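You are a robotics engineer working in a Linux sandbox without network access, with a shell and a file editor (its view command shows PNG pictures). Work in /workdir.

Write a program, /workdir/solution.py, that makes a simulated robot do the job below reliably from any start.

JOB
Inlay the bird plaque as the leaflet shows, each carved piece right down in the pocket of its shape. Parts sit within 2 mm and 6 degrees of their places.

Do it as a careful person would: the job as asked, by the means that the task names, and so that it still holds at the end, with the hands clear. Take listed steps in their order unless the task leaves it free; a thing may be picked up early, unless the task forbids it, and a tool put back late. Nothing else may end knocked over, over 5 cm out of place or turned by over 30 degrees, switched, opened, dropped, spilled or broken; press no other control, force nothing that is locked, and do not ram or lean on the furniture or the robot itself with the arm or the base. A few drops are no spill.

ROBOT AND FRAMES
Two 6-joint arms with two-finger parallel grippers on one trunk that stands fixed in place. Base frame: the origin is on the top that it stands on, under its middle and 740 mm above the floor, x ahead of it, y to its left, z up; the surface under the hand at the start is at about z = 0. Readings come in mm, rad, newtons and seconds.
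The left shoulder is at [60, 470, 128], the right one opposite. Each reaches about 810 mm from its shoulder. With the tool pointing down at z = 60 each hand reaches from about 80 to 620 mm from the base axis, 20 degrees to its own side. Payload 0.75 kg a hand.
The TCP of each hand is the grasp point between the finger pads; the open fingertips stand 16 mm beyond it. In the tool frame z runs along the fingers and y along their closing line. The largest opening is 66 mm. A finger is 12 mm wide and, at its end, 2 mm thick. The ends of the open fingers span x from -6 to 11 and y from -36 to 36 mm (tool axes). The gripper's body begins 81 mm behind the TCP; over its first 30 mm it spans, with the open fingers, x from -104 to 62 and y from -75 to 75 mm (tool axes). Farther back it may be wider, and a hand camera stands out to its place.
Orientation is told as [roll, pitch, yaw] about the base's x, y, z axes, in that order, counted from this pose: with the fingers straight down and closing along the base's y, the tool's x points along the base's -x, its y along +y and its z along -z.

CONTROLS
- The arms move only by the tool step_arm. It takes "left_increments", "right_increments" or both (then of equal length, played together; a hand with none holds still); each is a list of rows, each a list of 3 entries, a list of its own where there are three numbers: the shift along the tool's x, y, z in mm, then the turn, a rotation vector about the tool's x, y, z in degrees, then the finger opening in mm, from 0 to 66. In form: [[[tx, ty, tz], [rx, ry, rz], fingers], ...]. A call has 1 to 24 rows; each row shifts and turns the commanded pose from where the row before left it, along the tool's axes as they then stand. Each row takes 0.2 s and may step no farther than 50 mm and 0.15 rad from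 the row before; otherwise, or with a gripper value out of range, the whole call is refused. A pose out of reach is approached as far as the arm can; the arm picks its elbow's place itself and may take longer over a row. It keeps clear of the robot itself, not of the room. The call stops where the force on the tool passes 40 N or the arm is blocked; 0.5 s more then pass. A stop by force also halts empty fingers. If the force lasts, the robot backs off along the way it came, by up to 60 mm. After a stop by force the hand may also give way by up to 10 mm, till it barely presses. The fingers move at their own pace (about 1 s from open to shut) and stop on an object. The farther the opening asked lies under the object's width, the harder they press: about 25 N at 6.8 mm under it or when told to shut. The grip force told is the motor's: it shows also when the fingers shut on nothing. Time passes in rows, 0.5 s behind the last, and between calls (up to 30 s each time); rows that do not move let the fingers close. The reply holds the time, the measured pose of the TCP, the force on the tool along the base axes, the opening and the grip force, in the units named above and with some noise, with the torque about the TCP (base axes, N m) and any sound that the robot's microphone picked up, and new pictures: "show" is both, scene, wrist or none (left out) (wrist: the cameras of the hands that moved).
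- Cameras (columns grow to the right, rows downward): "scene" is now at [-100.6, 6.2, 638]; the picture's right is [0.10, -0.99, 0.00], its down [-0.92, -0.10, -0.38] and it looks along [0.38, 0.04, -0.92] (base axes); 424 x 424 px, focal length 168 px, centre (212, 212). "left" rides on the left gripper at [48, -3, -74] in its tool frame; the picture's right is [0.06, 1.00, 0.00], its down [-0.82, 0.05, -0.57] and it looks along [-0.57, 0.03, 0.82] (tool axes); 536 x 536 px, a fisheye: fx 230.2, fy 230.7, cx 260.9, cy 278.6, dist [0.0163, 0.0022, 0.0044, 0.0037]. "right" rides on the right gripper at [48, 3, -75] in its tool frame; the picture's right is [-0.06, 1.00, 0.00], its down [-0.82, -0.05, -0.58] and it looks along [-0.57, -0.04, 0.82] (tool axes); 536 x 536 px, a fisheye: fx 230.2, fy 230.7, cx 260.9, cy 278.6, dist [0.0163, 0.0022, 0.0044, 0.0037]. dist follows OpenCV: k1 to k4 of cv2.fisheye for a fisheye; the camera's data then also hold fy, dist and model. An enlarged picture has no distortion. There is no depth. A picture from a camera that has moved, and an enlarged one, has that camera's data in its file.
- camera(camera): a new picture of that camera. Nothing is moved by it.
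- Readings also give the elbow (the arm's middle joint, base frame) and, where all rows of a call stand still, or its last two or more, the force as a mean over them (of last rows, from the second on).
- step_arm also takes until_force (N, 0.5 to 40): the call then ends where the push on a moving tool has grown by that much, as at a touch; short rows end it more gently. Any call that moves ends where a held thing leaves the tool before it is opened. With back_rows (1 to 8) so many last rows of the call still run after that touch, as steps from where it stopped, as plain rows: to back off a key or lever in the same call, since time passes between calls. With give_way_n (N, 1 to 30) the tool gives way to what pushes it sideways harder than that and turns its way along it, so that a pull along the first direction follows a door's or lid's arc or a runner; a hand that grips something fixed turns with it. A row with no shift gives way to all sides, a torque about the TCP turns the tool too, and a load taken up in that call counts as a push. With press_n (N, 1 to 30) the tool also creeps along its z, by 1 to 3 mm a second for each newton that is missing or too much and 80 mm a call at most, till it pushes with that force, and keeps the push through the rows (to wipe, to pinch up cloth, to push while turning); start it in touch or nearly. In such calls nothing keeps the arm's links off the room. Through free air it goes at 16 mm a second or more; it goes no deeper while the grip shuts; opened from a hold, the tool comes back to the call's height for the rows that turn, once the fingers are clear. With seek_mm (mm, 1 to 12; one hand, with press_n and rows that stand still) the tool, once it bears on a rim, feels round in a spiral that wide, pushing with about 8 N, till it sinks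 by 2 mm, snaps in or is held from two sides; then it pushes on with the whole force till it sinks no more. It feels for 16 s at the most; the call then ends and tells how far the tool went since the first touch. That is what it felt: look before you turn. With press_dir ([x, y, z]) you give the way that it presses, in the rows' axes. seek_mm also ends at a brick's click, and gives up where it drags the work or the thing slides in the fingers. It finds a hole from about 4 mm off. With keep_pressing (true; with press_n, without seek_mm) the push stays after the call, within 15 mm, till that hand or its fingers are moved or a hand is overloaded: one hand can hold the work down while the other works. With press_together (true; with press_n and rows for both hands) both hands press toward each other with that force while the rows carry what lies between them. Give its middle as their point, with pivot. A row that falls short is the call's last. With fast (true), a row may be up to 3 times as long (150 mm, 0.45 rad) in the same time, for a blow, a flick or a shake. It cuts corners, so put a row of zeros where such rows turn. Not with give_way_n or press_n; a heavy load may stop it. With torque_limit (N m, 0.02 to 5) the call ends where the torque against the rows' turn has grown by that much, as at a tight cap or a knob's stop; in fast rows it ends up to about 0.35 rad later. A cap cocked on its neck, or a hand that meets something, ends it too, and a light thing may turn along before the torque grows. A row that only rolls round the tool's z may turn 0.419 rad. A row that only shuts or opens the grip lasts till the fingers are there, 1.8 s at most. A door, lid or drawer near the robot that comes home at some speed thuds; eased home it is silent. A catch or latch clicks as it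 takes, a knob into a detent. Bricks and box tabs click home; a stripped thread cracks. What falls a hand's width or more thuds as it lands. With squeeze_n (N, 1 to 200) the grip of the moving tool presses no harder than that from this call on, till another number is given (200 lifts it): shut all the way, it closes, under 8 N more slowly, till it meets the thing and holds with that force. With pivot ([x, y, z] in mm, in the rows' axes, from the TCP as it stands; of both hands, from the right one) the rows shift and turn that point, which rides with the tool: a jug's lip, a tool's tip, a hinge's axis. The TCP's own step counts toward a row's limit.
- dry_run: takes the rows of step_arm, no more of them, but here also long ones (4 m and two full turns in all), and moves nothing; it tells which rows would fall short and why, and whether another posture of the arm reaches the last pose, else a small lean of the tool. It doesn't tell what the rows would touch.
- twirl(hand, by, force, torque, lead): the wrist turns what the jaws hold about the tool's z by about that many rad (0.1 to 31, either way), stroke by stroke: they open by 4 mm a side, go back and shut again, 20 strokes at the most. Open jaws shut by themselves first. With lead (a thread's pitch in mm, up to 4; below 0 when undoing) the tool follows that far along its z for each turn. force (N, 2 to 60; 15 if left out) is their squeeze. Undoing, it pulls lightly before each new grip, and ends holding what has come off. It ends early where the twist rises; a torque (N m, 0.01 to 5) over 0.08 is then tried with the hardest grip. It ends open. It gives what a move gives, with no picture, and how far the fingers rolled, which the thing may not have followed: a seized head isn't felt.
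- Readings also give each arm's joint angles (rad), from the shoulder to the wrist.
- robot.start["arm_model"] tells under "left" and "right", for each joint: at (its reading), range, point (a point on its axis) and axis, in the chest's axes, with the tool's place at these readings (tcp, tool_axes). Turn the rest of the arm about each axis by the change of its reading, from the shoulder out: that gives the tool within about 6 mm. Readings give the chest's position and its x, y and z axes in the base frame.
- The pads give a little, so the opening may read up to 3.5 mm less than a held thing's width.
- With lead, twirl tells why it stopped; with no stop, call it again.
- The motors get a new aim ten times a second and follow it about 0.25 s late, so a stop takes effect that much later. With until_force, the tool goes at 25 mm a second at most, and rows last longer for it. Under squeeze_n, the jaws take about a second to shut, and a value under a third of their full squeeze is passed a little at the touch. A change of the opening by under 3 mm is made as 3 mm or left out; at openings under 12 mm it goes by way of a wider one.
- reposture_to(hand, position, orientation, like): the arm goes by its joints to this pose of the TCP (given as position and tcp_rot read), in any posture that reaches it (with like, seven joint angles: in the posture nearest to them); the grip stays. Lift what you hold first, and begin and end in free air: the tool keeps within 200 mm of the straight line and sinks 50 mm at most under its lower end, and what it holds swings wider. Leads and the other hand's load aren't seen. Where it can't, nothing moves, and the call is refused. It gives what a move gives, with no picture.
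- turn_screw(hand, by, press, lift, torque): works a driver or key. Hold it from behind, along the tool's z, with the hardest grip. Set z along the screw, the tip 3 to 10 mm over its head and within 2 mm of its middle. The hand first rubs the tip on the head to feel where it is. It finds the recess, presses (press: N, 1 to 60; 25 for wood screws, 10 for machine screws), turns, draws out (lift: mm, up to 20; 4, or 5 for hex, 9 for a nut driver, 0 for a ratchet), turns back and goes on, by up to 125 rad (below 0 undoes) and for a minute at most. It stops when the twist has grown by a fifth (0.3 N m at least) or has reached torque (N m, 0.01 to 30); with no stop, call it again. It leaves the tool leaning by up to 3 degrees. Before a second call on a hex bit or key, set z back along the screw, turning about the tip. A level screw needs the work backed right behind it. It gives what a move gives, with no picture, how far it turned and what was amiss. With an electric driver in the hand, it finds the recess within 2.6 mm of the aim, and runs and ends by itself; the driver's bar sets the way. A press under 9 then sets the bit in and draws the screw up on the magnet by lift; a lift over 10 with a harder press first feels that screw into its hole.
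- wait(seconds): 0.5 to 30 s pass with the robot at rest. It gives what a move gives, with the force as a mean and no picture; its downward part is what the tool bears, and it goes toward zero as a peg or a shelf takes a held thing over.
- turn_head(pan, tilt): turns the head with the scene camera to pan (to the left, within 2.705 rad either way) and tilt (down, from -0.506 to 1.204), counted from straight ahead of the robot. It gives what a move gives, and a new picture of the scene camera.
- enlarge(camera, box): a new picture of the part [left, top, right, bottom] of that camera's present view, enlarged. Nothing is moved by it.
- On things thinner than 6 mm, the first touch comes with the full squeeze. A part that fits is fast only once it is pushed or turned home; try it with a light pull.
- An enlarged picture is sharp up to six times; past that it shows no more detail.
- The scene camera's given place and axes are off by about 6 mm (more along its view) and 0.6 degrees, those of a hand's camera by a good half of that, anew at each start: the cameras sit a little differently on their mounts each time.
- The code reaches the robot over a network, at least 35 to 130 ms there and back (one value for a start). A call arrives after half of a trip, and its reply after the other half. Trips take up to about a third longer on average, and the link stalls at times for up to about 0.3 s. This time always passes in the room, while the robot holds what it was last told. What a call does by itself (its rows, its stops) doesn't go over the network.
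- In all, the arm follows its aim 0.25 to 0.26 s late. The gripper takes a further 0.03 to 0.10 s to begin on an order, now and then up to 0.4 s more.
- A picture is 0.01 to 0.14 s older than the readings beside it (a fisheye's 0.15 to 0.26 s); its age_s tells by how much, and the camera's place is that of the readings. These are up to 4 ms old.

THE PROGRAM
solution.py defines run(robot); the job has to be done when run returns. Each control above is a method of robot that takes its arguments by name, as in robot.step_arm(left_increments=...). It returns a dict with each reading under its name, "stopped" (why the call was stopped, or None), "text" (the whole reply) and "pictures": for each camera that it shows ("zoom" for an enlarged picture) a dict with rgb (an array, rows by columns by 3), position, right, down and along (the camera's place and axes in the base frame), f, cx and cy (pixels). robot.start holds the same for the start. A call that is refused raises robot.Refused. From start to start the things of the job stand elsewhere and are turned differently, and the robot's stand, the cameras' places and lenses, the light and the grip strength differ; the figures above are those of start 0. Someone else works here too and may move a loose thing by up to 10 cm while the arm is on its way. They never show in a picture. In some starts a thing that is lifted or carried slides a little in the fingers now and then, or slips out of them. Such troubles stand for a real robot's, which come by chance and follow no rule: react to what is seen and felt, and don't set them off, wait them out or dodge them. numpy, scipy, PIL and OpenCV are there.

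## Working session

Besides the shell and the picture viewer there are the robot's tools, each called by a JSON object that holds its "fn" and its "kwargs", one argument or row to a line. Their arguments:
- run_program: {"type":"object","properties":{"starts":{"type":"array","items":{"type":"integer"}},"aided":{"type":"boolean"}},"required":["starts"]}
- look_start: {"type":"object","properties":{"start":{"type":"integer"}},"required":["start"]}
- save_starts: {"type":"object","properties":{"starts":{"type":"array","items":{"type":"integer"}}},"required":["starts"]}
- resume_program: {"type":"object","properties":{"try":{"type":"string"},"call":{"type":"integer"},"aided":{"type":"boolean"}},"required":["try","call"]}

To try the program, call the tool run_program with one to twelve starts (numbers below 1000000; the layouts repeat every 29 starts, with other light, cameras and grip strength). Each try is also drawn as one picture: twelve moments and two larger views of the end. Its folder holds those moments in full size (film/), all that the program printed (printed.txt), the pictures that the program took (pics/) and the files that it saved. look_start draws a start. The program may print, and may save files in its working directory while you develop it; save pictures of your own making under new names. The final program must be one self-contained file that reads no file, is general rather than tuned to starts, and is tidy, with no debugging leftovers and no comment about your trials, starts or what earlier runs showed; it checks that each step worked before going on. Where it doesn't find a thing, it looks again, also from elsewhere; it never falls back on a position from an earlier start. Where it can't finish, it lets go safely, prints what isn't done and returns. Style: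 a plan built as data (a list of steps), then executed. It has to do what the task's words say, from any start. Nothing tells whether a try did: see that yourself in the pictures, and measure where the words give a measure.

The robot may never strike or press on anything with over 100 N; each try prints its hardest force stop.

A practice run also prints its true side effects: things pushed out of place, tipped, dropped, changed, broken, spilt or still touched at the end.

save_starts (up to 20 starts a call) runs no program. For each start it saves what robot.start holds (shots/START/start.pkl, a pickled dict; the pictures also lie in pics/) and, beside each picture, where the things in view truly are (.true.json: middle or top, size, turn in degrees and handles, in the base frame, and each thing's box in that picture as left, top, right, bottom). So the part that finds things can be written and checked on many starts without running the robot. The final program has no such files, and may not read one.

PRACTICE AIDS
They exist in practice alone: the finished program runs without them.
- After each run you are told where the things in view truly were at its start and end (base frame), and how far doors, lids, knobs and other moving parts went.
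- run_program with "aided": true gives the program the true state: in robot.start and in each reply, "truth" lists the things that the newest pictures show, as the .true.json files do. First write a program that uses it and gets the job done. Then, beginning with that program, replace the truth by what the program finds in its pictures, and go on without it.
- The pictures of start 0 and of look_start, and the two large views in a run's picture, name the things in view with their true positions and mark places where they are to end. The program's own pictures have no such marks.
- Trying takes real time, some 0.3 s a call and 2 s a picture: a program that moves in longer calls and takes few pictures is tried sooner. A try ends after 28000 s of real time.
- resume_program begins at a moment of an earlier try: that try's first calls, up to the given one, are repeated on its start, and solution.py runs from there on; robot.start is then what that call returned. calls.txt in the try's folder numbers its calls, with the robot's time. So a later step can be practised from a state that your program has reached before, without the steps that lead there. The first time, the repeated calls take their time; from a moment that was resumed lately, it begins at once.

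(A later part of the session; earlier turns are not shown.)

```bash
cd /workdir && cat src/c_vision.py src/d_arms.py
```

```text
# ----------------------------------------------------------------------------- seeing

CHROMA = (2.5, 1.5, 1.0)
CONVINCING = 0.82


class View:
    """A picture with its camera: a pinhole, or a fisheye when it has distortion terms."""

    def __init__(self, picture):
        self.rgb = picture["rgb"]
        self.size = self.rgb.shape[0]
        left, _, right = np.linalg.svd(np.column_stack([picture[k] for k in ("right", "down", "along")]))
        self.pose = pose(picture["position"])
        self.pose[:3, :3] = left @ right
        self.focal = np.array([picture["f"], picture.get("fy", picture["f"])], float)
        self.centre = np.array([picture["cx"], picture["cy"]]) - 0.5
        self.dist = picture.get("dist")

    def _stretch(self, angle):
        return 1 + angle ** 2 * np.polyval(self.dist[::-1], angle ** 2)

    def project(self, points):
        """Pixels of points given in the camera's frame."""
        if self.dist is None:
            return points[..., :2] / np.maximum(points[..., 2:], 1e-3) * self.focal + self.centre
        spread = np.hypot(points[..., 0], points[..., 1]) + 1e-9
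        angle = np.arctan2(spread, points[..., 2])
        return points[..., :2] * (angle * self._stretch(angle) / spread)[..., None] * self.focal + self.centre

    def normals(self, edges):
        """Unit steps in the picture to the left of the edges."""
        tangents = unit(self.project(edges.points + 0.05 * edges.directions) - self.project(edges.points))
        return tangents[:, ::-1] * (1, -1)

    def box(self, point, half):
        """The square of pixels that takes in this many mm round a point in the camera's frame."""
        depth = point[2] if self.dist is None else norm(point)
        reach = int(np.clip(half * self.focal[0] / depth, self.size / 12 + 1, self.size / 3))
        column, row = np.clip(self.project(point), reach, self.size - reach).astype(int).tolist()
        return [column - reach, row - reach, column + reach, row + reach]

    def shows(self, pixels, margin=3):
        inside = ((pixels > margin) & (pixels < self.size - 1 - margin)).all(-1)
        if self.dist is not None:
            inside &= norm(pixels - self.centre, axis=-1) < 0.49 * self.size - margin
        return inside

    def smooth(self):
        return cv2.GaussianBlur(self.rgb.astype(np.float32), (0, 0), 0.6 if self.dist is not None else 0.9)

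    def sample(self, pixels):
        return np.stack([map_coordinates(self.smooth[..., k], [pixels[..., 1], pixels[..., 0]],
                                         order=1, mode="nearest") for k in range(3)], -1)


@dataclass
class Fit:
    """A model's pose in the camera's frame, and how well the picture bears it out."""
    pose: np.ndarray
    support: float
    count: int


def measure_edges(view, edges, reach):
    """Looks across each edge (camera frame) for a step in the picture, up to reach pixels away.

    Gives their normals in the picture, the pixels of the best steps and the weight that each deserves.
    """
    pixels = view.project(edges.points)
    normals = view.normals(edges)
    tangents = normals[:, ::-1] * (-1, 1)
    step = 0.5 if reach < 8 else 1.0
    offsets = np.arange(-reach - step, reach + 1.5 * step, step)
    lines = pixels[:, None] + offsets[:, None] * normals[:, None]
    colours = sum(view.sample(lines + side * tangents[:, None]) for side in (-1, 0, 1)) / 3
    slope = np.gradient(colours, step, axis=1)
    level = colours.mean(1) + 25
    signed = (slope * (edges.rise * level.mean(1, keepdims=True) / level)[:, None]).sum(2)
    strength = np.where(edges.rise.any(1)[:, None], signed, norm(slope, axis=2))
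    before, here, after = strength[:, :-2], strength[:, 1:-1], strength[:, 2:]
    contrast = here / (colours[:, 1:-1].mean(2) + 25)
    merit = np.where((here >= before) & (here > after), np.sqrt(np.maximum(contrast, 0)), 0)
    best = (merit * np.exp(-0.7 * (offsets[1:-1] / reach) ** 2)).argmax(1)
    before, here, after, merit = (a[np.arange(len(best)), best] for a in (before, here, after, merit))
    shift = offsets[1:-1][best] + step * 0.5 * (before - after) / np.minimum(before - 2 * here + after, -1e-6)
    weights = np.clip((merit ** 2 - 0.015) / 0.035, 0, 1)
    return normals, pixels + np.clip(shift, -reach - 1, reach + 1)[:, None] * normals, weights


def shown_edges(view, model, frame, hidden):
    """The model's edges (camera frame) that are in view, and the share of a vote that each point has."""
    edges = model.edges(inv(frame)[:3, 3]).moved(frame)
    edges = edges[view.shows(view.project(edges.points)) & (edges.points[:, 2] > 5)]
    if hidden is not None:
        edges = edges[~hidden(edges.points)]
    if len(edges) < 12:
        return edges[:0], np.zeros(0)
    gaps = norm(np.diff(view.project(edges.points), axis=0), axis=1)
    return edges, np.clip(np.minimum(np.append(gaps, gaps[-1]), np.append(gaps[0], gaps)) / 3, 0, 1)


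def judge(view, model, frame, hidden=None):
    """How many of the model's edges are the clearest ones near their places in the view."""
    edges, votes = shown_edges(view, model, frame, hidden)
    if not len(edges):
        return Fit(frame, 0.0, 0)
    _, targets, weights = measure_edges(view, edges, 4.0)
    agreeing = votes[(norm(targets - view.project(edges.points), axis=1) < 1.1) & (weights > 0.15)].sum()
    return Fit(frame, agreeing / votes.sum(), int(agreeing))


def fit_edges(view, model, start, reaches, trust, hidden=None):
    """Moves a model from its start pose (camera frame) until its edges lie on those in the view.

    reaches: how far to search in each round, in mm at the model.
    trust: how far the start may be off, in shift and in turn, or for each of the model's six axes.
    hidden: tells which points (camera frame) something else covers.
    """
    stiffness = np.diag(1 / np.square(np.repeat(trust, 6 // len(trust))))
    noise = 0.375 if view.dist is not None else 0.675
    centre = pose(model.middle)
    current = start @ centre
    for reach in reaches:
        edges, votes = shown_edges(view, model, current @ inv(centre), hidden)
        if not len(edges):
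            break
        pixels = max(reach * view.focal[0] / norm(current[:3, 3]), 2.0)
        normals, targets, weights = measure_edges(view, edges, pixels)
        points = carry(inv(current), edges.points)
        for softness in (0.6, 0.4, 0.25, 0.2):
            placed = carry(current, points)
            here = view.project(placed)
            errors = ((here - targets) * normals).sum(1)
            slide = np.column_stack([((view.project(placed + 0.01 * axis) - here) * normals).sum(1) / 0.01
                                     for axis in current[:3, :3].T])
            jacobian = np.hstack([slide, np.cross(points, slide)])
            scale = max(softness * pixels, noise)
            weight = votes * weights / (1 + (errors / scale) ** 2) ** 2 / (3 * scale ** 2)
            away = inv(start @ centre) @ current
            hessian = stiffness + jacobian.T @ (jacobian * weight[:, None])
            gradient = stiffness @ np.concatenate([away[:3, 3], turn_of(away)]) + jacobian.T @ (weight * errors)
            change = -np.linalg.solve(hessian, gradient)
            current = current @ pose(change[:3], change[3:])
    return judge(view, model, current @ inv(centre), hidden)


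def best_fit(view, model, starts, reaches, trust, hidden=None, enough=1.0):
    """The best of the fits from these starts (base frame). It ends at one with enough support."""
    best = None
    for start in starts:
        fit = fit_edges(view, model, inv(view.pose) @ start, reaches, trust, hidden)
        if best is None or fit.support > best.support + 0.01:
            best = fit
        if best.support > enough:
            break
    return best


def improve(view, model, fit, reaches, trust, hidden):
    """A fit that does not convince is tried again from all round it."""
    if fit.support > CONVINCING:
        return fit
    steps = [pose(sign * reaches[0] * axis) for axis in np.eye(3) for sign in (1, -1)]
    steps += [pose(model.middle, step[:3, 3] / model.radius) @ pose(-model.middle) for step in steps]
    other = best_fit(view, model, [view.pose @ fit.pose @ step for step in steps], reaches, trust, hidden, CONVINCING)
    return other if other.support > fit.support + 0.03 else fit


class Overhead:
    """A square of a level plane as a view shows it, redrawn as seen from straight above."""

    def __init__(self, view, centre, half, cell, hidden=None):
        self.eye, self.cell = view.pose[:3, 3], cell
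        count = 2 * int(half / cell) + 1
        self.corner = np.array(centre, float) - cell * (count // 2) * np.array([1, 1, 0])
        cells = np.stack(np.meshgrid(np.arange(count), np.arange(count)), -1).reshape(-1, 2)
        points = carry(inv(view.pose), self.place(cells))
        pixels = view.project(points)
        seen = view.shows(pixels) & (points[:, 2] > 0)
        if hidden is not None:
            seen &= ~hidden(points)
        self.seen = seen.reshape(count, count)
        blur = 0.4 * cell * view.focal[0] / norm(self.eye - centre)
        picture = cv2.GaussianBlur(view.rgb.astype(np.float32), (0, 0), max(blur, 0.3))
        picture = cv2.remap(picture, pixels.reshape(count, count, 2).astype(np.float32), None, cv2.INTER_LINEAR)
        red, green, blue = np.log(5 + picture).transpose(2, 0, 1)
        self.colour = np.dstack([red - green, blue - green, green])

    def place(self, cells):
        return self.corner + at_height(np.atleast_2d(cells) * self.cell, 0)

    def ridges(self):
        """For each of eight directions, how clear an edge runs that way at each cell."""
        weighted = self.colour * np.float32(CHROMA)
        along_x, along_y = (cv2.Sobel(weighted, -1, *order) / 8 for order in ((1, 0), (0, 1)))
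        inner = cv2.erode(self.seen.astype(np.uint8), np.ones((3, 3), np.uint8)) > 0
        maps = []
        for angle in np.arange(8) * np.pi / 8:
            across = norm(along_y * np.cos(angle) - along_x * np.sin(angle), axis=2)
            along = norm(along_x * np.cos(angle) + along_y * np.sin(angle), axis=2)
            clear = np.maximum(across - along, 0)
            clear = clear / (clear + 0.04)
            clear[~inner] = clear[inner].mean() if inner.any() else 0
            maps.append(cv2.GaussianBlur(clear.astype(np.float32), (0, 0), 0.9))
        return np.array(maps)

    def spots(self, tint, radius, count):
        """The likeliest patches of this colour, on wood or on walnut, as (likeness, middle)."""
        if not self.seen.any():
            return []
        colour = np.where(self.seen[..., None], self.colour, np.median(self.colour[self.seen], 0))
        coarse = max(1, round(8 / self.cell))
        ground = median_filter(colour[::coarse, ::coarse], (15, 15, 1), mode="reflect")
        contrast = colour - cv2.resize(ground, colour.shape[:2])
        likeness = np.maximum(resemblance(contrast, tint), 0.8 * resemblance(contrast, np.subtract(tint, WALNUT)))
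        likeness = cv2.GaussianBlur(likeness.astype(np.float32), (0, 0), 0.4 * radius / self.cell)
        peaks = np.argwhere((likeness == maximum_filter(likeness, int(radius / self.cell) | 1)) & (likeness > 0.2))
        peaks = peaks[np.argsort(-likeness[tuple(peaks.T)])[:count]]
        return [(likeness[tuple(peak)], self.place(peak[::-1])[0]) for peak in peaks]

    def match(self, model, centre, span, yaws, scales=(1,)):
        """The model's best upright pose at each yaw near the centre, best first, as (score, pose)."""
        reach = int(span / self.cell)
        pad = reach + int(1.5 * model.radius / self.cell) + 20
        windows = sliding_window_view(np.pad(self.ridges, ((0, 0), (pad, pad), (pad, pad))),
                                      (2 * reach + 1, 2 * reach + 1), (1, 2))
        middle = np.round((centre[:2] - self.corner[:2]) / self.cell)
        top = self.place(middle)[0]
        results = []
        for yaw in yaws:
            frame = flat_pose(*top[:2], top[2] - model.height, yaw)
            edges = model.edges(carry(inv(frame), self.eye)).moved(frame)
            edges = edges[::max(1, len(edges) // 150)]
            flat = sight_at(edges.points, self.eye, top[2]) - top
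            heading = sight_at(edges.points + edges.directions, self.eye, top[2]) - top - flat
            way = np.round(np.arctan2(heading[:, 1], heading[:, 0]) * 8 / np.pi).astype(int) % 8
            best = (-1,)
            for scale in scales:
                cells = np.round(middle + scale * flat[:, :2] / self.cell).astype(int) + pad - reach
                cells = np.clip(cells, 0, windows.shape[1] - 1)
                scores = windows[way, cells[:, 1], cells[:, 0]].mean(0)
                if scores.max() > best[0]:
                    shift = np.array(np.unravel_index(scores.argmax(), scores.shape))[::-1] - reach
                    best = scores.max(), self.eye + (self.place(middle + shift)[0] - self.eye) / scale
            results.append((best[0], flat_pose(*best[1][:2], best[1][2] - model.height, yaw)))
        return sorted(results, key=lambda result: -result[0])


def resemblance(contrast, tint):
    """From 0 to 1: how well colour contrasts agree with the one expected. Brightness counts least."""
    weights = np.array([1, 1, 0.4])
    tint = np.asarray(tint) * weights
    return np.exp(-(norm(contrast * weights - tint, axis=-1) / (0.5 * norm(tint) + 0.02)) ** 2)


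def distinct(matches, count):
    """The poses of the best matches whose yaws differ clearly."""
    kept = []
    for score, frame in matches:
        if score >= 0.75 * matches[0][0] and all(abs(wrap(yaw_of(frame) - yaw_of(k))) > 25 * DEG for k in kept):
            kept.append(frame)
    return kept[:count]


# ----------------------------------------------------------------------------- the arms

SIDES = {"left": 1, "right": -1}
TOOL_DOWN = pose(turn=(0, np.pi, 0))
SHOULDER = np.array([60.0, 470.0, 128.0])
UPPER_ARM, FOREARM, WRIST = 305.94, 300.0, 200.0
REACH = 598.0
WIDEST = 66.0
# How far each joint's aim has to lead, at the least, before friction lets the joint follow.
SLACK = np.array([0.0035, 0.010, 0.008, 0.002, 0.0025, 0.005])
USUAL_OFFSETS = np.array([0.015, 0.01, 0.01, 0.04, 0.04, 0.04, 10, 10])


def shoulder_of(side):
    return SHOULDER * (1, SIDES[side], 1)


def joints_of(side, tool):
    """Heading, lean of the upper arm, bend of the elbow, and the wrist's roll, pitch and twist."""
    wrist = tool[:3, 3] - WRIST * tool[:3, 2] - shoulder_of(side)
    span = min(norm(wrist), UPPER_ARM + FOREARM)
    heading = np.arctan2(wrist[1], wrist[0])
    rise = np.arctan2(norm(wrist[:2]), wrist[2])
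    upper = rise - np.arccos(np.clip((UPPER_ARM ** 2 + span ** 2 - FOREARM ** 2) / (2 * UPPER_ARM * span), -1, 1))
    fore = rise + np.arccos(np.clip((FOREARM ** 2 + span ** 2 - UPPER_ARM ** 2) / (2 * FOREARM * span), -1, 1))
    hand = (pose(turn=(0, -fore, 0)) @ pose(turn=(0, 0, -heading)) @ tool)[:3, :3]
    return np.array([heading, upper, fore - upper, np.arctan2(hand[1, 2], hand[0, 2]),
                     np.arccos(np.clip(hand[2, 2], -1, 1)), np.arctan2(hand[2, 1], -hand[2, 0])])


def tool_of(side, joints):
    heading, upper, bend, roll, pitch, twist = joints
    return (pose(shoulder_of(side), (0, 0, heading)) @ pose(turn=(0, upper, 0))
            @ pose((0, 0, UPPER_ARM), (0, bend, 0)) @ pose((0, 0, FOREARM), (0, 0, roll))
            @ pose(turn=(0, pitch, 0)) @ pose((0, 0, WRIST), (0, 0, twist)))


def within_reach(side, tool):
    """The pose, drawn level toward the shoulder as far as the arm would otherwise fall short."""
    wrist = tool[:3, 3] - WRIST * tool[:3, 2] - shoulder_of(side)
    excess = norm(wrist[:2]) - np.sqrt(max(REACH ** 2 - wrist[2] ** 2, 0))
    return pose(-max(excess, 0) * unit(wrist * (1, 1, 0))) @ tool


def corrected(side, reading, offsets):
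    """Where the tool is at this reading, given the offsets of six joints and of the shoulder's x and y."""
    return pose((*offsets[6:], 0)) @ tool_of(side, joints_of(side, reading) + offsets[:6])


def reading_for(side, tool, offsets):
    """The reading at which the tool is at this pose, or as near to it as the arm reaches."""
    joints = joints_of(side, within_reach(side, pose((*-offsets[6:], 0)) @ tool))
    return within_reach(side, tool_of(side, joints - offsets[:6]))


def glide(start, end, stride):
    """Poses along a straight line, the start left out, that are small enough steps for a row."""
    turn = turn_of(inv(start) @ end)
    count = max(1, int(np.ceil(max(norm(end[:3, 3] - start[:3, 3]) / stride, norm(turn) / 0.12))))
    return [between(start, end, step / count) for step in range(1, count + 1)]


def swing(side, start, end, stride):
    """Poses from start to end that follow the joints, but neither sag nor bulge upward or forward."""
    first, last = joints_of(side, start), joints_of(side, end)
    poses = [start]
    for share in np.linspace(0, 1, 13)[1:]:
        tool = tool_of(side, first + share * (last - first))
        tool[0, 3] = min(tool[0, 3], max(start[0, 3], end[0, 3], 350))
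        tool[2, 3] = np.clip(tool[2, 3], min(start[2, 3], end[2, 3]), start[2, 3] + share * (end[2, 3] - start[2, 3]))
        poses.append(tool)
    lengths = np.cumsum([0] + [max(norm(a[:3, 3] - b[:3, 3]) / stride, norm(turn_of(inv(a) @ b)) / 0.12)
                               for a, b in zip(poses, poses[1:])])
    count = max(1, int(np.ceil(lengths[-1])))
    path = []
    for place in np.interp(np.arange(1, count + 1) / count * lengths[-1], lengths, np.arange(13)):
        index = min(int(place), 11)
        path.append(between(poses[index], poses[index + 1], place - index))
    return path


class Hand:
    """One arm: what it was last told, what it reads, and its camera.

    tool and aim are the reading and the command, both corrected by the arm's offsets.
    """

    def __init__(self, robot, side):
        self.robot, self.side = robot, side
        self.offsets, self.lead = np.zeros(8), np.zeros(6)
        self.note(robot.start)
        self.command, self.opening = self.reading, WIDEST
        self.lens = View(robot.start["pictures"][side])
        self.camera = self.told_camera = inv(self.reading) @ self.lens.pose
        self.held = None
        self.parked = False
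        self.knocks = 0

    @property
    def tool(self):
        return corrected(self.side, self.reading, self.offsets)

    @property
    def aim(self):
        return corrected(self.side, self.command, self.offsets)

    @property
    def eye(self):
        return (self.tool @ self.camera)[:3, 3]

    def note(self, reply):
        self.reply = reply #dbg
        self.reading = pose(reply[self.side + "_position"])
        self.reading[:3, :3] = (Rotation.from_euler("xyz", reply[self.side + "_tcp_rot"]).as_matrix()
                                @ TOOL_DOWN[:3, :3])
        self.width = reply[self.side + "_gripper_width"]

    def play(self, aims, opening=None):
        """Leads the tool through these poses, one to a row. Tells whether nothing stopped it."""
        if opening is not None:
            self.opening = float(np.clip(opening, 0, WIDEST))
        self.parked = False
        lead = joints_of(self.side, self.command) - joints_of(self.side, self.reading) - self.lead
        commands = [reading_for(self.side, aim, self.offsets) for aim in aims]
        for first in range(0, len(commands), 24):
            path = [self.command] + commands[first:first + 24]
            steps = [inv(start) @ end for start, end in zip(path, path[1:])]
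            rows = [[step[:3, 3].tolist(), (turn_of(step) / DEG).tolist(), self.opening] for step in steps]
            reply = self.robot.step_arm(**{self.side + "_increments": rows})
            self.note(reply)
            self.command = path[-1]
            if reply["stopped"] or "out of reach" in reply["text"]:
                print("STOP", self.side, reply["stopped"], np.round((self.aim - self.tool)[:3, 3])) #dbg
                self.knocks += any(word in (reply["stopped"] or "") for word in ("force", "blocked"))
                self.command, self.lead = self.reading, np.zeros(6)
                return False
            if norm(self.command[:3, 3] - self.reading[:3, 3]) > 35:
                print("STOP lag", self.side, np.round((self.aim - self.tool)[:3, 3])) #dbg
                return False
        self.lead = np.clip(joints_of(self.side, self.command) - joints_of(self.side, self.reading) - lead,
                            -SLACK, SLACK)
        return True

    def travel(self, goal, height, opening=None):
        """Rises to the height, swings over the goal and comes down to it."""
        up, over = (raised(tool, max(0, height - tool[2, 3])) for tool in (self.aim, goal))
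        path = glide(self.aim, up, 20) + swing(self.side, up, over, 35) + glide(over, goal, 20)
        return self.play(path + [goal], opening)

    def shift(self, height, opening=None):
        """Moves straight up by this much, or down."""
        goal = raised(self.aim, height)
        return self.play(glide(self.aim, goal, 10) + [goal], opening)

    def park(self):
        """Goes up and aside, out of the scene camera's view and the other hand's way. Tells whether it did."""
        sign = SIDES[self.side]
        goal = flat_pose(340, 330 * sign, 270, -0.4 * sign) @ TOOL_DOWN
        self.shift(max(0, 70 - self.tool[2, 3]))
        self.parked = any(self.travel(goal, height, WIDEST) for height in (100, 0, 200))
        return self.parked

    def nudge(self, goal, opening=None):
        """One correction of the reading toward the goal, with each joint's slack taken up."""
        need = joints_of(self.side, goal) - joints_of(self.side, self.tool)
        slack = (np.sign(need) * SLACK - self.lead) * np.clip(np.abs(need) / 0.001 - 0.5, 0, 1)
        aim = tool_of(self.side, joints_of(self.side, self.aim) + 0.85 * need + slack)
        return self.play(glide(self.aim, aim, 8) + [aim], opening)

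    def settle(self, goal, tolerance, tries=5, opening=None):
        """Brings the reading to the goal. Tells whether nothing stopped the arm or held it up."""
        for _ in range(tries):
            if not self.nudge(goal, opening) or self.aim[2, 3] < self.tool[2, 3] - 23:
                return False
            if apart(self.tool, goal) < tolerance:
                break
        return True

    def look(self, point=None, half=None):
        """A picture from this hand: the whole of it, or a square round a point in the base frame.

        The view's pose is the camera's as the fingertips have shown it to sit on the hand.
        """
        if point is None:
            picture = self.robot.camera(camera=self.side)["pictures"][self.side]
        else:
            box = self.lens.box(carry(inv(self.tool @ self.camera), point), half)
            picture = self.robot.enlarge(camera=self.side, box=box)["pictures"]["zoom"]
        view = View(picture)
        view.pose = self.tool @ self.camera
        return view

    def covers(self, points):
        """Which points (camera frame) lie behind the fingers."""
        return Fingers(self.width).hides(carry(self.camera, points), self.camera[:3, 3])

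    def calibrate_arm(self, sightings, frame):
        """Finds the offsets by which sightings, as (reading, pose in the tool's frame), show a thing at this pose."""
        def errors(offsets):
            offs = [inv(corrected(self.side, reading, offsets)) @ frame @ inv(seen) for reading, seen in sightings]
            return np.concatenate([np.append(off[:3, 3], turn_of(off) / (0.4 * DEG)) for off in offs]
                                  + [offsets / USUAL_OFFSETS])

        self.offsets = least_squares(errors, self.offsets, x_scale=USUAL_OFFSETS, loss="soft_l1").x
        print("offsets", self.side, (self.offsets[:6] / DEG).round(1), self.offsets[6:].round(1), errors(self.offsets)[:-8].round(1).tolist()) #dbg

    def calibrate_camera(self):
        """Finds how the camera sits on the hand from where it sees the fingertips. Tells whether it did."""
        fingers = Fingers(self.width)
        view = self.look(carry(self.tool, (3, 0, 10)), 50)
        edges = fingers.edges(None).moved(inv(self.told_camera))
        outward = 4 * view.normals(edges) * np.sign(edges.rise[:, 1:2])
        shifts = np.array(list(itertools.product(range(-9, 10), range(-9, 10), np.arange(-15, 16, 2.5))))
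        pixels = np.round(view.project(edges.points + shifts[:, None])[None] + [[outward], [-outward]]).astype(int)
        pixels = np.clip(pixels, 0, view.size - 1)
        beside, within = np.log(view.smooth[..., 0] + 10)[pixels[..., 1], pixels[..., 0]]
        best = shifts[np.clip(beside - within, 0, 0.4).mean(1).argmax()]
        fit = fit_edges(view, fingers, pose(best) @ inv(self.told_camera), (2, 1, 0.6), (3, 0.004))
        print("calibrate", self.side, round(fit.support, 2), np.round((inv(fit.pose) - self.told_camera)[:3, 3], 1)) #dbg
        if fit.support > 0.6:
            self.camera = inv(fit.pose)
        return fit.support > 0.6
```

```bash
cd /workdir && cat src/e_table.py src/f_planning.py
```

```text
# ----------------------------------------------------------------------------- what lies on the table

SURVEY_TILES = ((280, 290), (310, 20), (290, -260))
SURE = 0.25
UPRIGHT = (5, 5, 5, 0.01, 0.01, 0.2)
LEANING = (5, 5, 5, 0.06, 0.06, 0.2)


@dataclass(eq=False)
class Loose:
    """A piece that lies about: the way it rests, its pose in the base frame, and how sure the sighting was."""
    model: Piece
    frame: np.ndarray
    merit: float = 1.0

    @property
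    def kind(self):
        return self.model.kind


def yaws_of(model, step):
    return [0.0] if model.round else np.arange(0, 360, step) * DEG


def turns_of(model):
    """The turns that leave a piece as it was."""
    return [flat_pose(0, 0, 0, step * 15 * DEG) for step in range(24 if model.round else 1)]


def nearest_rest(kind, frame):
    """The way of lying flat that comes nearest to a piece's own pose, and the pose that goes with it."""
    model, turn = max(itertools.product((model for model in RESTS[kind] if not model.leaning), turns_of(PIECES[kind])),
                      key=lambda option: option[0].rest[2, :3] @ (frame @ option[1])[2, :3])
    return model, frame @ turn @ inv(model.rest)


def levelled(frame, model):
    """The level pose that leaves the model's middle where it is, unless its faces plainly lean."""
    lean = abs(np.arcsin(frame[2, 1])) if model.on_side else tilt_of(frame)
    if lean > 12 * DEG and not PIECES[model.kind].round:
        return frame
    return flat_pose(*carry(frame, model.middle), yaw_of(frame)) @ pose(-model.middle)


def slid(frame, eye, model, z):
    """The pose moved along the line of sight until the model's foot is at this height."""
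    top = sight_at(carry(frame, [(0, 0, model.height)]), eye, z + model.height)[0]
    return flat_pose(*top[:2], z, yaw_of(frame))


def footprint(frame, model):
    return carry(frame, at_height(model.outline, 0))[:, :2]


class Table:
    """The plaque, the trays and the loose pieces as they were last seen."""

    def __init__(self, robot):
        self.robot = robot
        self.lens = View(robot.start["pictures"]["scene"])
        self.plaque = Plaque()
        self.frame = None
        self.trays, self.loose, self.mistaken = [], [], []

    def look(self, point, half):
        box = self.lens.box(carry(inv(self.lens.pose), point), half)
        return View(self.robot.enlarge(camera="scene", box=box)["pictures"]["zoom"])

    def survey(self, recheck):
        """Looks the table over with the scene camera; to recheck is to look at the inlaid pieces too."""
        views = [self.look((*tile, 20), 245) for tile in SURVEY_TILES]
        self.trays = [self.find_tray(views[index], SURVEY_TILES[index]) for index in (0, 2)]
        self.frame, self.loose = None, []
        self.find_plaque(views[1], SURVEY_TILES[1], UPRIGHT)
        if recheck and self.frame is not None:
            self.check_inlaid()
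        self.find_pieces(list(zip(views, SURVEY_TILES)), UPRIGHT)

    def missing(self):
        """How many pieces of each kind the empty pockets need beyond those known to lie about."""
        needed = Counter(kind_of(pocket) for pocket in POCKETS if pocket not in self.plaque.filled)
        return needed - Counter(piece.kind for piece in self.loose)

    def is_free(self, point):
        return all(depth_inside(footprint(frame, model), point[None, :2])[0] < -3 for frame, model in self.pieces())

    def admit(self, sightings):
        """Takes the surest sightings that do not overlap, as many as there are pieces missing."""
        for piece in sorted(sightings, key=lambda piece: -piece.merit):
            misses = sum(miss.kind == piece.kind and apart(miss.frame, piece.frame, 0) < 20 for miss in self.mistaken)
            credible = misses < 1 + 2 * (piece.merit > SURE)
            if credible and self.missing()[piece.kind] and self.is_free(piece.frame[:3, 3]):
                self.loose.append(piece)
        print("survey", None if self.frame is None else (self.frame[:2, 3].round(), round(yaw_of(self.frame) / DEG)), [t[:2, 3].round() for t in self.trays], [(p.kind, RESTS[p.kind].index(p.model), p.frame[:3, 3].round().tolist(), round(float(p.merit), 2)) for p in self.loose], self.missing()) #dbg

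    def find_plaque(self, view, tile, trust, hidden=None):
        centre = np.array([*tile, PLAQUE_HEIGHT])
        overhead = Overhead(view, centre, 300, 3, hidden)
        matches = overhead.match(self.plaque, centre, 180, np.arange(0, 360, 3) * DEG)
        fit = best_fit(view, self.plaque, distinct(matches, 4), (6, 3, 1.5), trust, hidden)
        note("survey", view, self.plaque, fit, hidden) #dbg
        if fit.support > 0.55:
            self.frame = slid(view.pose @ fit.pose, view.pose[:3, 3], self.plaque, 0)

    def check_inlaid(self):
        """Marks as doubtful the pockets whose pieces no longer show where they were left."""
        view = self.look(carry(self.frame, Plaque.middle), 150)
        fit = best_fit(view, self.plaque, [self.frame], (6, 3, 1.5, 1), UPRIGHT)
        note("inlaid", view, self.plaque, fit) #dbg
        for pocket, frame in self.plaque.inlaid.items():
            shown = judge(view, PIECES[kind_of(pocket)], fit.pose @ frame, self.plaque.cover(pocket, fit.pose))
            print("  inlaid", pocket, round(shown.support, 2), shown.count) #dbg
            if shown.support < 0.6:
                self.plaque.doubtful.add(pocket)

    @staticmethod
    def find_tray(view, tile):
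        centre = np.array([*tile, Tray.height])
        return Overhead(view, centre, 300, 3).match(Tray(), centre, 150, np.arange(-30, 31, 2) * DEG)[0][1]

    def find_pieces(self, tiles, trust, hidden=None):
        """Finds the missing pieces in these (view, tile) pairs: first those that plainly stand upright."""
        planes = [(view, Overhead(view, (*tile, 23), 240, 1.25, hidden)) for view, tile in tiles]
        standing = list(self.sightings(planes, trust, hidden, upright=True))
        self.admit([piece for piece in standing if piece.merit > SURE])
        self.admit(standing + list(self.sightings(planes, trust, hidden, upright=False)))

    def sightings(self, planes, trust, hidden, upright):
        """Whatever has the colour and the shape of a missing piece, upright or toppled."""
        for kind, (view, overhead) in itertools.product(self.missing(), planes):
            models = [model for model in RESTS[kind] if model.upright == upright]
            for likeness, spot in overhead.spots(TINTS[kind], min(PIECES[kind].radius, 25), 12):
                if not upright and not self.is_free(spot):
                    continue
                for model in models:
                    matches = overhead.match(model, spot, 0.4 * model.radius + 3, yaws_of(model, 10))
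                    if matches[0][0] < 0.4:
                        continue
                    fit = best_fit(view, model, distinct(matches, 2), (3, 1.5),
                                   LEANING if model.leaning else trust, hidden)
                    if fit.support > 0.7:
                        frame = self.grounded(view.pose @ fit.pose, view.pose[:3, 3], model)
                        print('   cand', kind, frame[:3, 3].round(), '%.2f %.2f %.2f' % (fit.support, matches[0][0], likeness), RESTS[kind].index(model)) #dbg
                        yield Loose(model, frame, fit.support ** 2 * matches[0][0] * likeness ** 0.5)

    def grounded(self, frame, eye, model):
        """A piece's pose, slid along the line of sight onto whatever it stands on."""
        grounds = [(tray, Tray, TRAY_FLOOR) for tray in self.trays]
        if self.frame is not None:
            grounds.insert(0, (self.frame, Plaque, PLAQUE_HEIGHT))
        for ground, shape, z in grounds:
            resting = slid(frame, eye, model, z)
            if depth_inside(footprint(ground, shape), resting[None, :2, 3])[0] > 0:
                return resting
        return slid(frame, eye, model, 0)

    def ground(self, point):
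        """The height of the plaque, tray or table under a point."""
        grounds = [(self.frame, Plaque, PLAQUE_HEIGHT)] + [(tray, Tray, TRAY_FLOOR) for tray in self.trays]
        return next((z for frame, shape, z in grounds
                     if frame is not None and depth_inside(footprint(frame, shape), point[None, :2])[0] > 0), 0.0)

    def rested(self, frame, eye, model, but):
        """A piece on its side shows its distance badly: its pose, slid along the line of sight onto bare ground."""
        middle = carry(frame, model.middle)
        ground = self.ground(middle)
        shift = sight_at(middle[None], eye, ground + model.middle[2])[0] - middle
        rim = along_sides(footprint(pose(shift) @ frame, model), 3)[0]
        bare = self.room(at_height(rim, ground + 1), but).min() > 0
        return pose(shift) @ frame if model.on_side and bare and norm(shift) < 20 else frame

    def on_plaque(self, frame, margin=0):
        return depth_inside(footprint(self.frame, Plaque), frame[None, :2, 3])[0] > -margin

    def is_hollow(self, frame):
        """Whether a piece at this pose would be deeper in the plaque than a pocket is."""
        return self.on_plaque(frame, -8) and frame[2, 3] < PLAQUE_HEIGHT - POCKET_DEPTH - 3.5

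    def pieces(self, but=None, doubtful=True):
        """The pose and the model of every piece, loose or in a pocket."""
        sunk = {} if self.frame is None else self.plaque.filled if doubtful else self.plaque.inlaid
        return ([(self.frame @ frame, PIECES[kind_of(pocket)]) for pocket, frame in sunk.items()]
                + [(piece.frame, piece.model) for piece in self.loose if piece is not but])

    def room(self, points, but=None):
        """How far each point (base frame) is from whatever reaches up to its height."""
        room = np.full(len(points), 200.0)
        for frame, model in [(self.frame, self.plaque)] + self.pieces(but, doubtful=False):
            low = points[:, 2] < frame[2, 3] + model.height - 0.3
            if low.any():
                room[low] = np.minimum(room[low], -depth_inside(footprint(frame, model), points[low]))
        for tray in self.trays:
            to_rim = np.abs(depth_inside(footprint(tray, Tray), points) - 2.5) - 3
            room = np.where(points[:, 2] < Tray.height + 1, np.minimum(room, to_rim), room)
        return room


# ----------------------------------------------------------------------------- choosing hands and grips

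TIP_HEIGHT = 7.0
TRAVEL_HEIGHT = 100.0
PICK_GAP, RELEASE_GAP = 16.0, 9.0
ROLL = 52 * DEG
HAND_CAMERA = (48, 0, -74)
HAND_CORNERS = np.array(list(itertools.product((-104, 62), (-75, 75), (-81, -111))) + [(68, 0, -62)], float)
# Balls that enclose the hand (x, y, z and radius), and the radii of the robot's post and of an arm's base.
HAND_BALLS = np.array([(0, 39, 10, 38), (0, -39, 10, 38), (0, 75, -85, 22), (0, -75, -85, 22), (-88, 0, -100, 28),
                       (0, 0, -130, 66), (0, 0, -WRIST, 48)], float)
POST, ARM_BASE = 28.0, 86.0


@dataclass(eq=False)
class Grip:
    """A way to hold a piece: the tool's pose in the piece's frame, and the width between the pads."""
    tool: np.ndarray
    width: float
    cost: float
    failures: int = 0


def pinches(outline):
    """Where two pads meet an outline squarely, as (firmness, heading, middle, width)."""
    rim = along_sides(outline, 0.25, 0)[0]
    found = []
    for heading in np.arange(0, 180, 2) * DEG:
        axes = pose(turn=(0, 0, heading))[:2, :2]
        along, across = (rim @ axes).T
        for offset in range(-10, 11, 2):
            under = np.abs(along - offset) < 5.5
            if not under.any():
                continue
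            high, low = across[under].max(), across[under].min()
            first, second = along[under & (across > high - 0.35)], along[under & (across < low + 0.35)]
            overlap = min(first.max(), second.max()) - max(first.min(), second.min())
            firmness = overlap - 0.3 * abs(offset)
            if firmness > 2 and high - low < WIDEST - 14:
                found.append((firmness, heading, axes @ (offset, (high + low) / 2), high - low))
    kept = []
    for pinch in sorted(found, key=lambda pinch: -pinch[0]):
        if all(abs(np.sin(pinch[1] - other[1])) > 0.3 for other in kept):
            kept.append(pinch)
    return kept


@functools.cache
def grips_of(model):
    """Each pinch, both ways round, with the hand upright or leaning about its closing line.

    A piece on its side is best taken by its faces, and an upturned one where it is narrow.
    """
    grips = []
    pad = pose((0, 0, 4) - Fingers.TIP)
    for firmness, heading, middle, width in pinches(model.outline)[:1 if model.round else 3]:
        cost = 6 * abs(np.sin(heading)) if model.on_side else 0.1 * width * (not model.upright) - 0.15 * firmness
        for turn, lean in itertools.product((0, np.pi), np.arange(-30, 31, 10) * DEG):
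            z = max(TIP_HEIGHT + 5 * abs(np.sin(lean)), model.middle[2] - 8) + 4 * np.cos(lean)
            tool = flat_pose(*middle, z, heading + turn) @ TOOL_DOWN @ pose(turn=(0, lean, 0)) @ pad
            grips.append(Grip(tool, width, cost + (lean / ((20 if model.upright else 12) * DEG)) ** 2))
    return grips


def strain(side, tool, spare=1.0, headroom=22.0):
    """How awkward it is for an arm to come down to this pose; infinite where it must not.

    spare is the share of the usual margin that is kept for later corrections,
    and headroom how far the gripper's body has to stay above the fingertips.
    """
    corners = carry(tool, HAND_CORNERS)
    leaflet = (500 + 0.35 * corners[:, 2] - corners[:, 0]).min()
    balls = carry(tool, HAND_BALLS[:, :3])[:, :2] * (1, SIDES[side])
    to_robot = np.minimum(norm(np.maximum(balls, 0), axis=1) - POST, norm(balls - SHOULDER[:2], axis=1) - ARM_BASE)
    to_robot = (to_robot - HAND_BALLS[:, 3]).min()
    if (min(leaflet, to_robot + 3) < 8 * spare or np.abs(corners[:, 1]).max() > 535 - 15 * spare
            or corners[:, 2].min() < carry(tool, Fingers.TIP)[2] + headroom + 7 * spare):
        return np.inf
    cost = np.exp(-leaflet / 15) + 4 * np.exp(-to_robot / 10)
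    for stop, share in ((tool, spare), (raised(tool, max(25, TRAVEL_HEIGHT - tool[2, 3])), 0.3 * spare)):
        span = norm(stop[:3, 3] - WRIST * stop[:3, 2] - shoulder_of(side))
        heading, upper, _, roll, pitch, twist = joints_of(side, stop)
        elbow_out = SIDES[side] * UPPER_ARM * np.sin(upper) * np.sin(heading)
        if (span > REACH - 12 * share or upper < 0.05 * share - 0.25 or elbow_out > 30 - 10 * share
                or abs(roll) > 1.2 or not 0.3 < pitch < 2.17 - 0.1 * share or abs(twist) > 3.0 - 0.2 * share):
            return np.inf
        cost += np.exp((span - 586) / 20) + np.exp((elbow_out - 15) / 10) + 0.04 * twist ** 2 + 0.3 * roll ** 2
    return cost


def crowding(table, tool, width, gap, but=None):
    """A cost for fingers that would come near other things."""
    spots = [(x, side * (width / 2 + out), 15) for x in (-3.5, 3.4, 10.3) for side in (1, -1)
             for out in (2, gap / 2 + 1, gap / 2 + 6)]
    return 0.25 * max(0.0, 5 - table.room(carry(tool, spots), but).min()) ** 2


def best_stop(table, side, model, frame, grip, gap, but=None, spare=1.0):
    """The least cost of holding a piece at this pose with this grip, and the piece's pose for it."""
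    options = [(np.inf, frame)]
    for turn in turns_of(model):
        tool = frame @ turn @ grip.tool
        cost = strain(side, tool, spare)
        if cost < np.inf:
            options.append((cost + crowding(table, tool, grip.width, gap, but), frame @ turn))
    return min(options, key=lambda option: option[0])


def best_entry(table, side, model, goal, grip, but=None, spare=1.0):
    """The same over a pocket. There the camera has to see a round piece's wall, to tell whether it leans."""
    cost, frame = best_stop(table, side, model, goal, grip, RELEASE_GAP, but, spare)
    return cost + 12 * (model.round and norm(carry(grip.tool, HAND_CAMERA)[:2]) < 20), frame


def choose_grip(table, piece, goal, detour):
    """The hand and grip that take a loose piece and, unless the detour is cheaper, bring it to the goal.

    Gives the cost, the side, the grip and the piece's pose to take it at.
    """
    options = [(np.inf, None, None, None)]
    for side, grip in itertools.product(SIDES, grips_of(piece.model)):
        cost, frame = best_stop(table, side, piece.model, piece.frame, grip, PICK_GAP, piece)
        if cost < np.inf:
            onward = detour
            if piece.model.upright:
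                onward = min(detour, best_entry(table, side, piece.model, goal, grip, piece)[0])
            options.append((grip.cost + 2 * grip.failures + cost + onward, side, grip, frame))
    return min(options, key=lambda option: option[0])


def choose_relay(table, side, held, goal):
    """Free places on the table where this hand can stand the held piece for a better grip, the best first."""
    model, grip = held.model, held.grip
    spots = np.array(list(itertools.product(range(80, 221, 20), range(-160, 161, 20), [1.0])))
    room = table.room(spots) - model.radius
    stretch = np.max([norm(spots[:, :2] - shoulder_of(other)[:2], axis=1) for other in SIDES], 0)
    spots = spots[np.argsort(np.exp(-room / 12) * 12 + np.exp((stretch - 560) / 20) + np.exp((110 - spots[:, 0]) / 20))]
    onward = [(other, next_grip, next_grip.cost + best_entry(table, other, model, goal, next_grip)[0])
              for other, next_grip in itertools.product(SIDES, grips_of(model))]
    onward = sorted((option for option in onward if option[2] < np.inf), key=lambda option: option[2])[:8]
    options = []
    for count, spot in enumerate(spots):
        for yaw in yaws_of(model, 15):
            cost, frame = best_stop(table, side, model, flat_pose(*spot[:2], 0, yaw), grip, RELEASE_GAP)
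            if cost < np.inf:
                later = [rest + best_stop(table, other, model, frame, next_grip, PICK_GAP)[0]
                         for other, next_grip, rest in onward]
                options.append((cost + min(later + [30]), frame))
        if any(cost < 3 + count for cost, _ in options):
            break
    return [frame for _, frame in sorted(options, key=lambda option: option[0])]


def choose_tumble(table, side, held):
    """Where to tip the held, toppled piece: from its side onto its base, or from upside down onto a side.

    Gives the piece's pose as it touches down on its edge, or None. It is to fall the way that the hand leans.
    """
    model, grip = held.model, held.grip
    closing = np.arctan2(-grip.tool[0, 1], grip.tool[1, 1])
    rolls = []
    for yaw in [0] if model.on_side else [closing, closing + np.pi]:
        ahead, _, up = (pose(turn=(0, 0, -yaw)) @ grip.tool)[:3, 2]
        rolls.append(pose(turn=(ROLL, 0, 0)) @ pose(turn=(0, np.arctan2(ahead, -up), 0)) @ pose(turn=(0, 0, -yaw)))
    tips = [(x, sign * (grip.width / 2 + 2), Fingers.TIP[2]) for x in (-1.6, 8.5) for sign in (1, -1)]
    lowest = np.vstack([model.hull, carry(grip.tool, tips)])
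    flanks = [(x, y, z) for x in range(-104, 63, 15) for y in (75, 0, -75) for z in (-81, -110)]
    spots = np.array(list(itertools.product(range(90, 421, 30), range(-120, 361, 30)))) * (1, SIDES[side])
    spots = at_height(spots, [table.ground(spot) for spot in spots])
    spots = spots[spots[:, 2] < PLAQUE_HEIGHT]
    cramp = 12 * np.exp((model.radius + 15 - table.room(spots + (0, 0, 1))) / 12)
    cramp += np.exp((110 - spots[:, 0]) / 20) + np.exp((280 - norm(spots - shoulder_of(side), axis=1)) / 15)
    cramp += [strain(side, pose(spot + (0, 0, 25)) @ TOOL_DOWN, 3.0) for spot in spots]
    least, best = 60, None
    for index, roll, yaw in itertools.product(np.argsort(cramp), rolls, np.arange(0, 360, 15) * DEG):
        if cramp[index] + 1 > least:
            break
        frame = flat_pose(*spots[index], yaw) @ roll
        frame = raised(frame, spots[index, 2] - carry(frame, lowest)[:, 2].min())
        tool = frame @ grip.tool
        cost = cramp[index] + strain(side, tool, headroom=-30) + np.exp(-carry(tool, (0, 0, -WRIST))[0] / 40)
        if cost < least:
            body = carry(tool, flanks) - (0, 0, 8)
            cost += 20 * np.exp(-table.room(np.vstack([body, body - 30 * tool[:3, 2] * (1, 1, 0)])).min() / 8)
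            cost += 0.3 * strain(side, pose(-40 * unit(tool[:3, 2] * (1, 1, 0))) @ tool, headroom=-30)
            if cost < least and body[:, 2].min() > 0:
                least, best = cost, frame
    print("  tumble cost", round(least, 1)) #dbg
    return best
```

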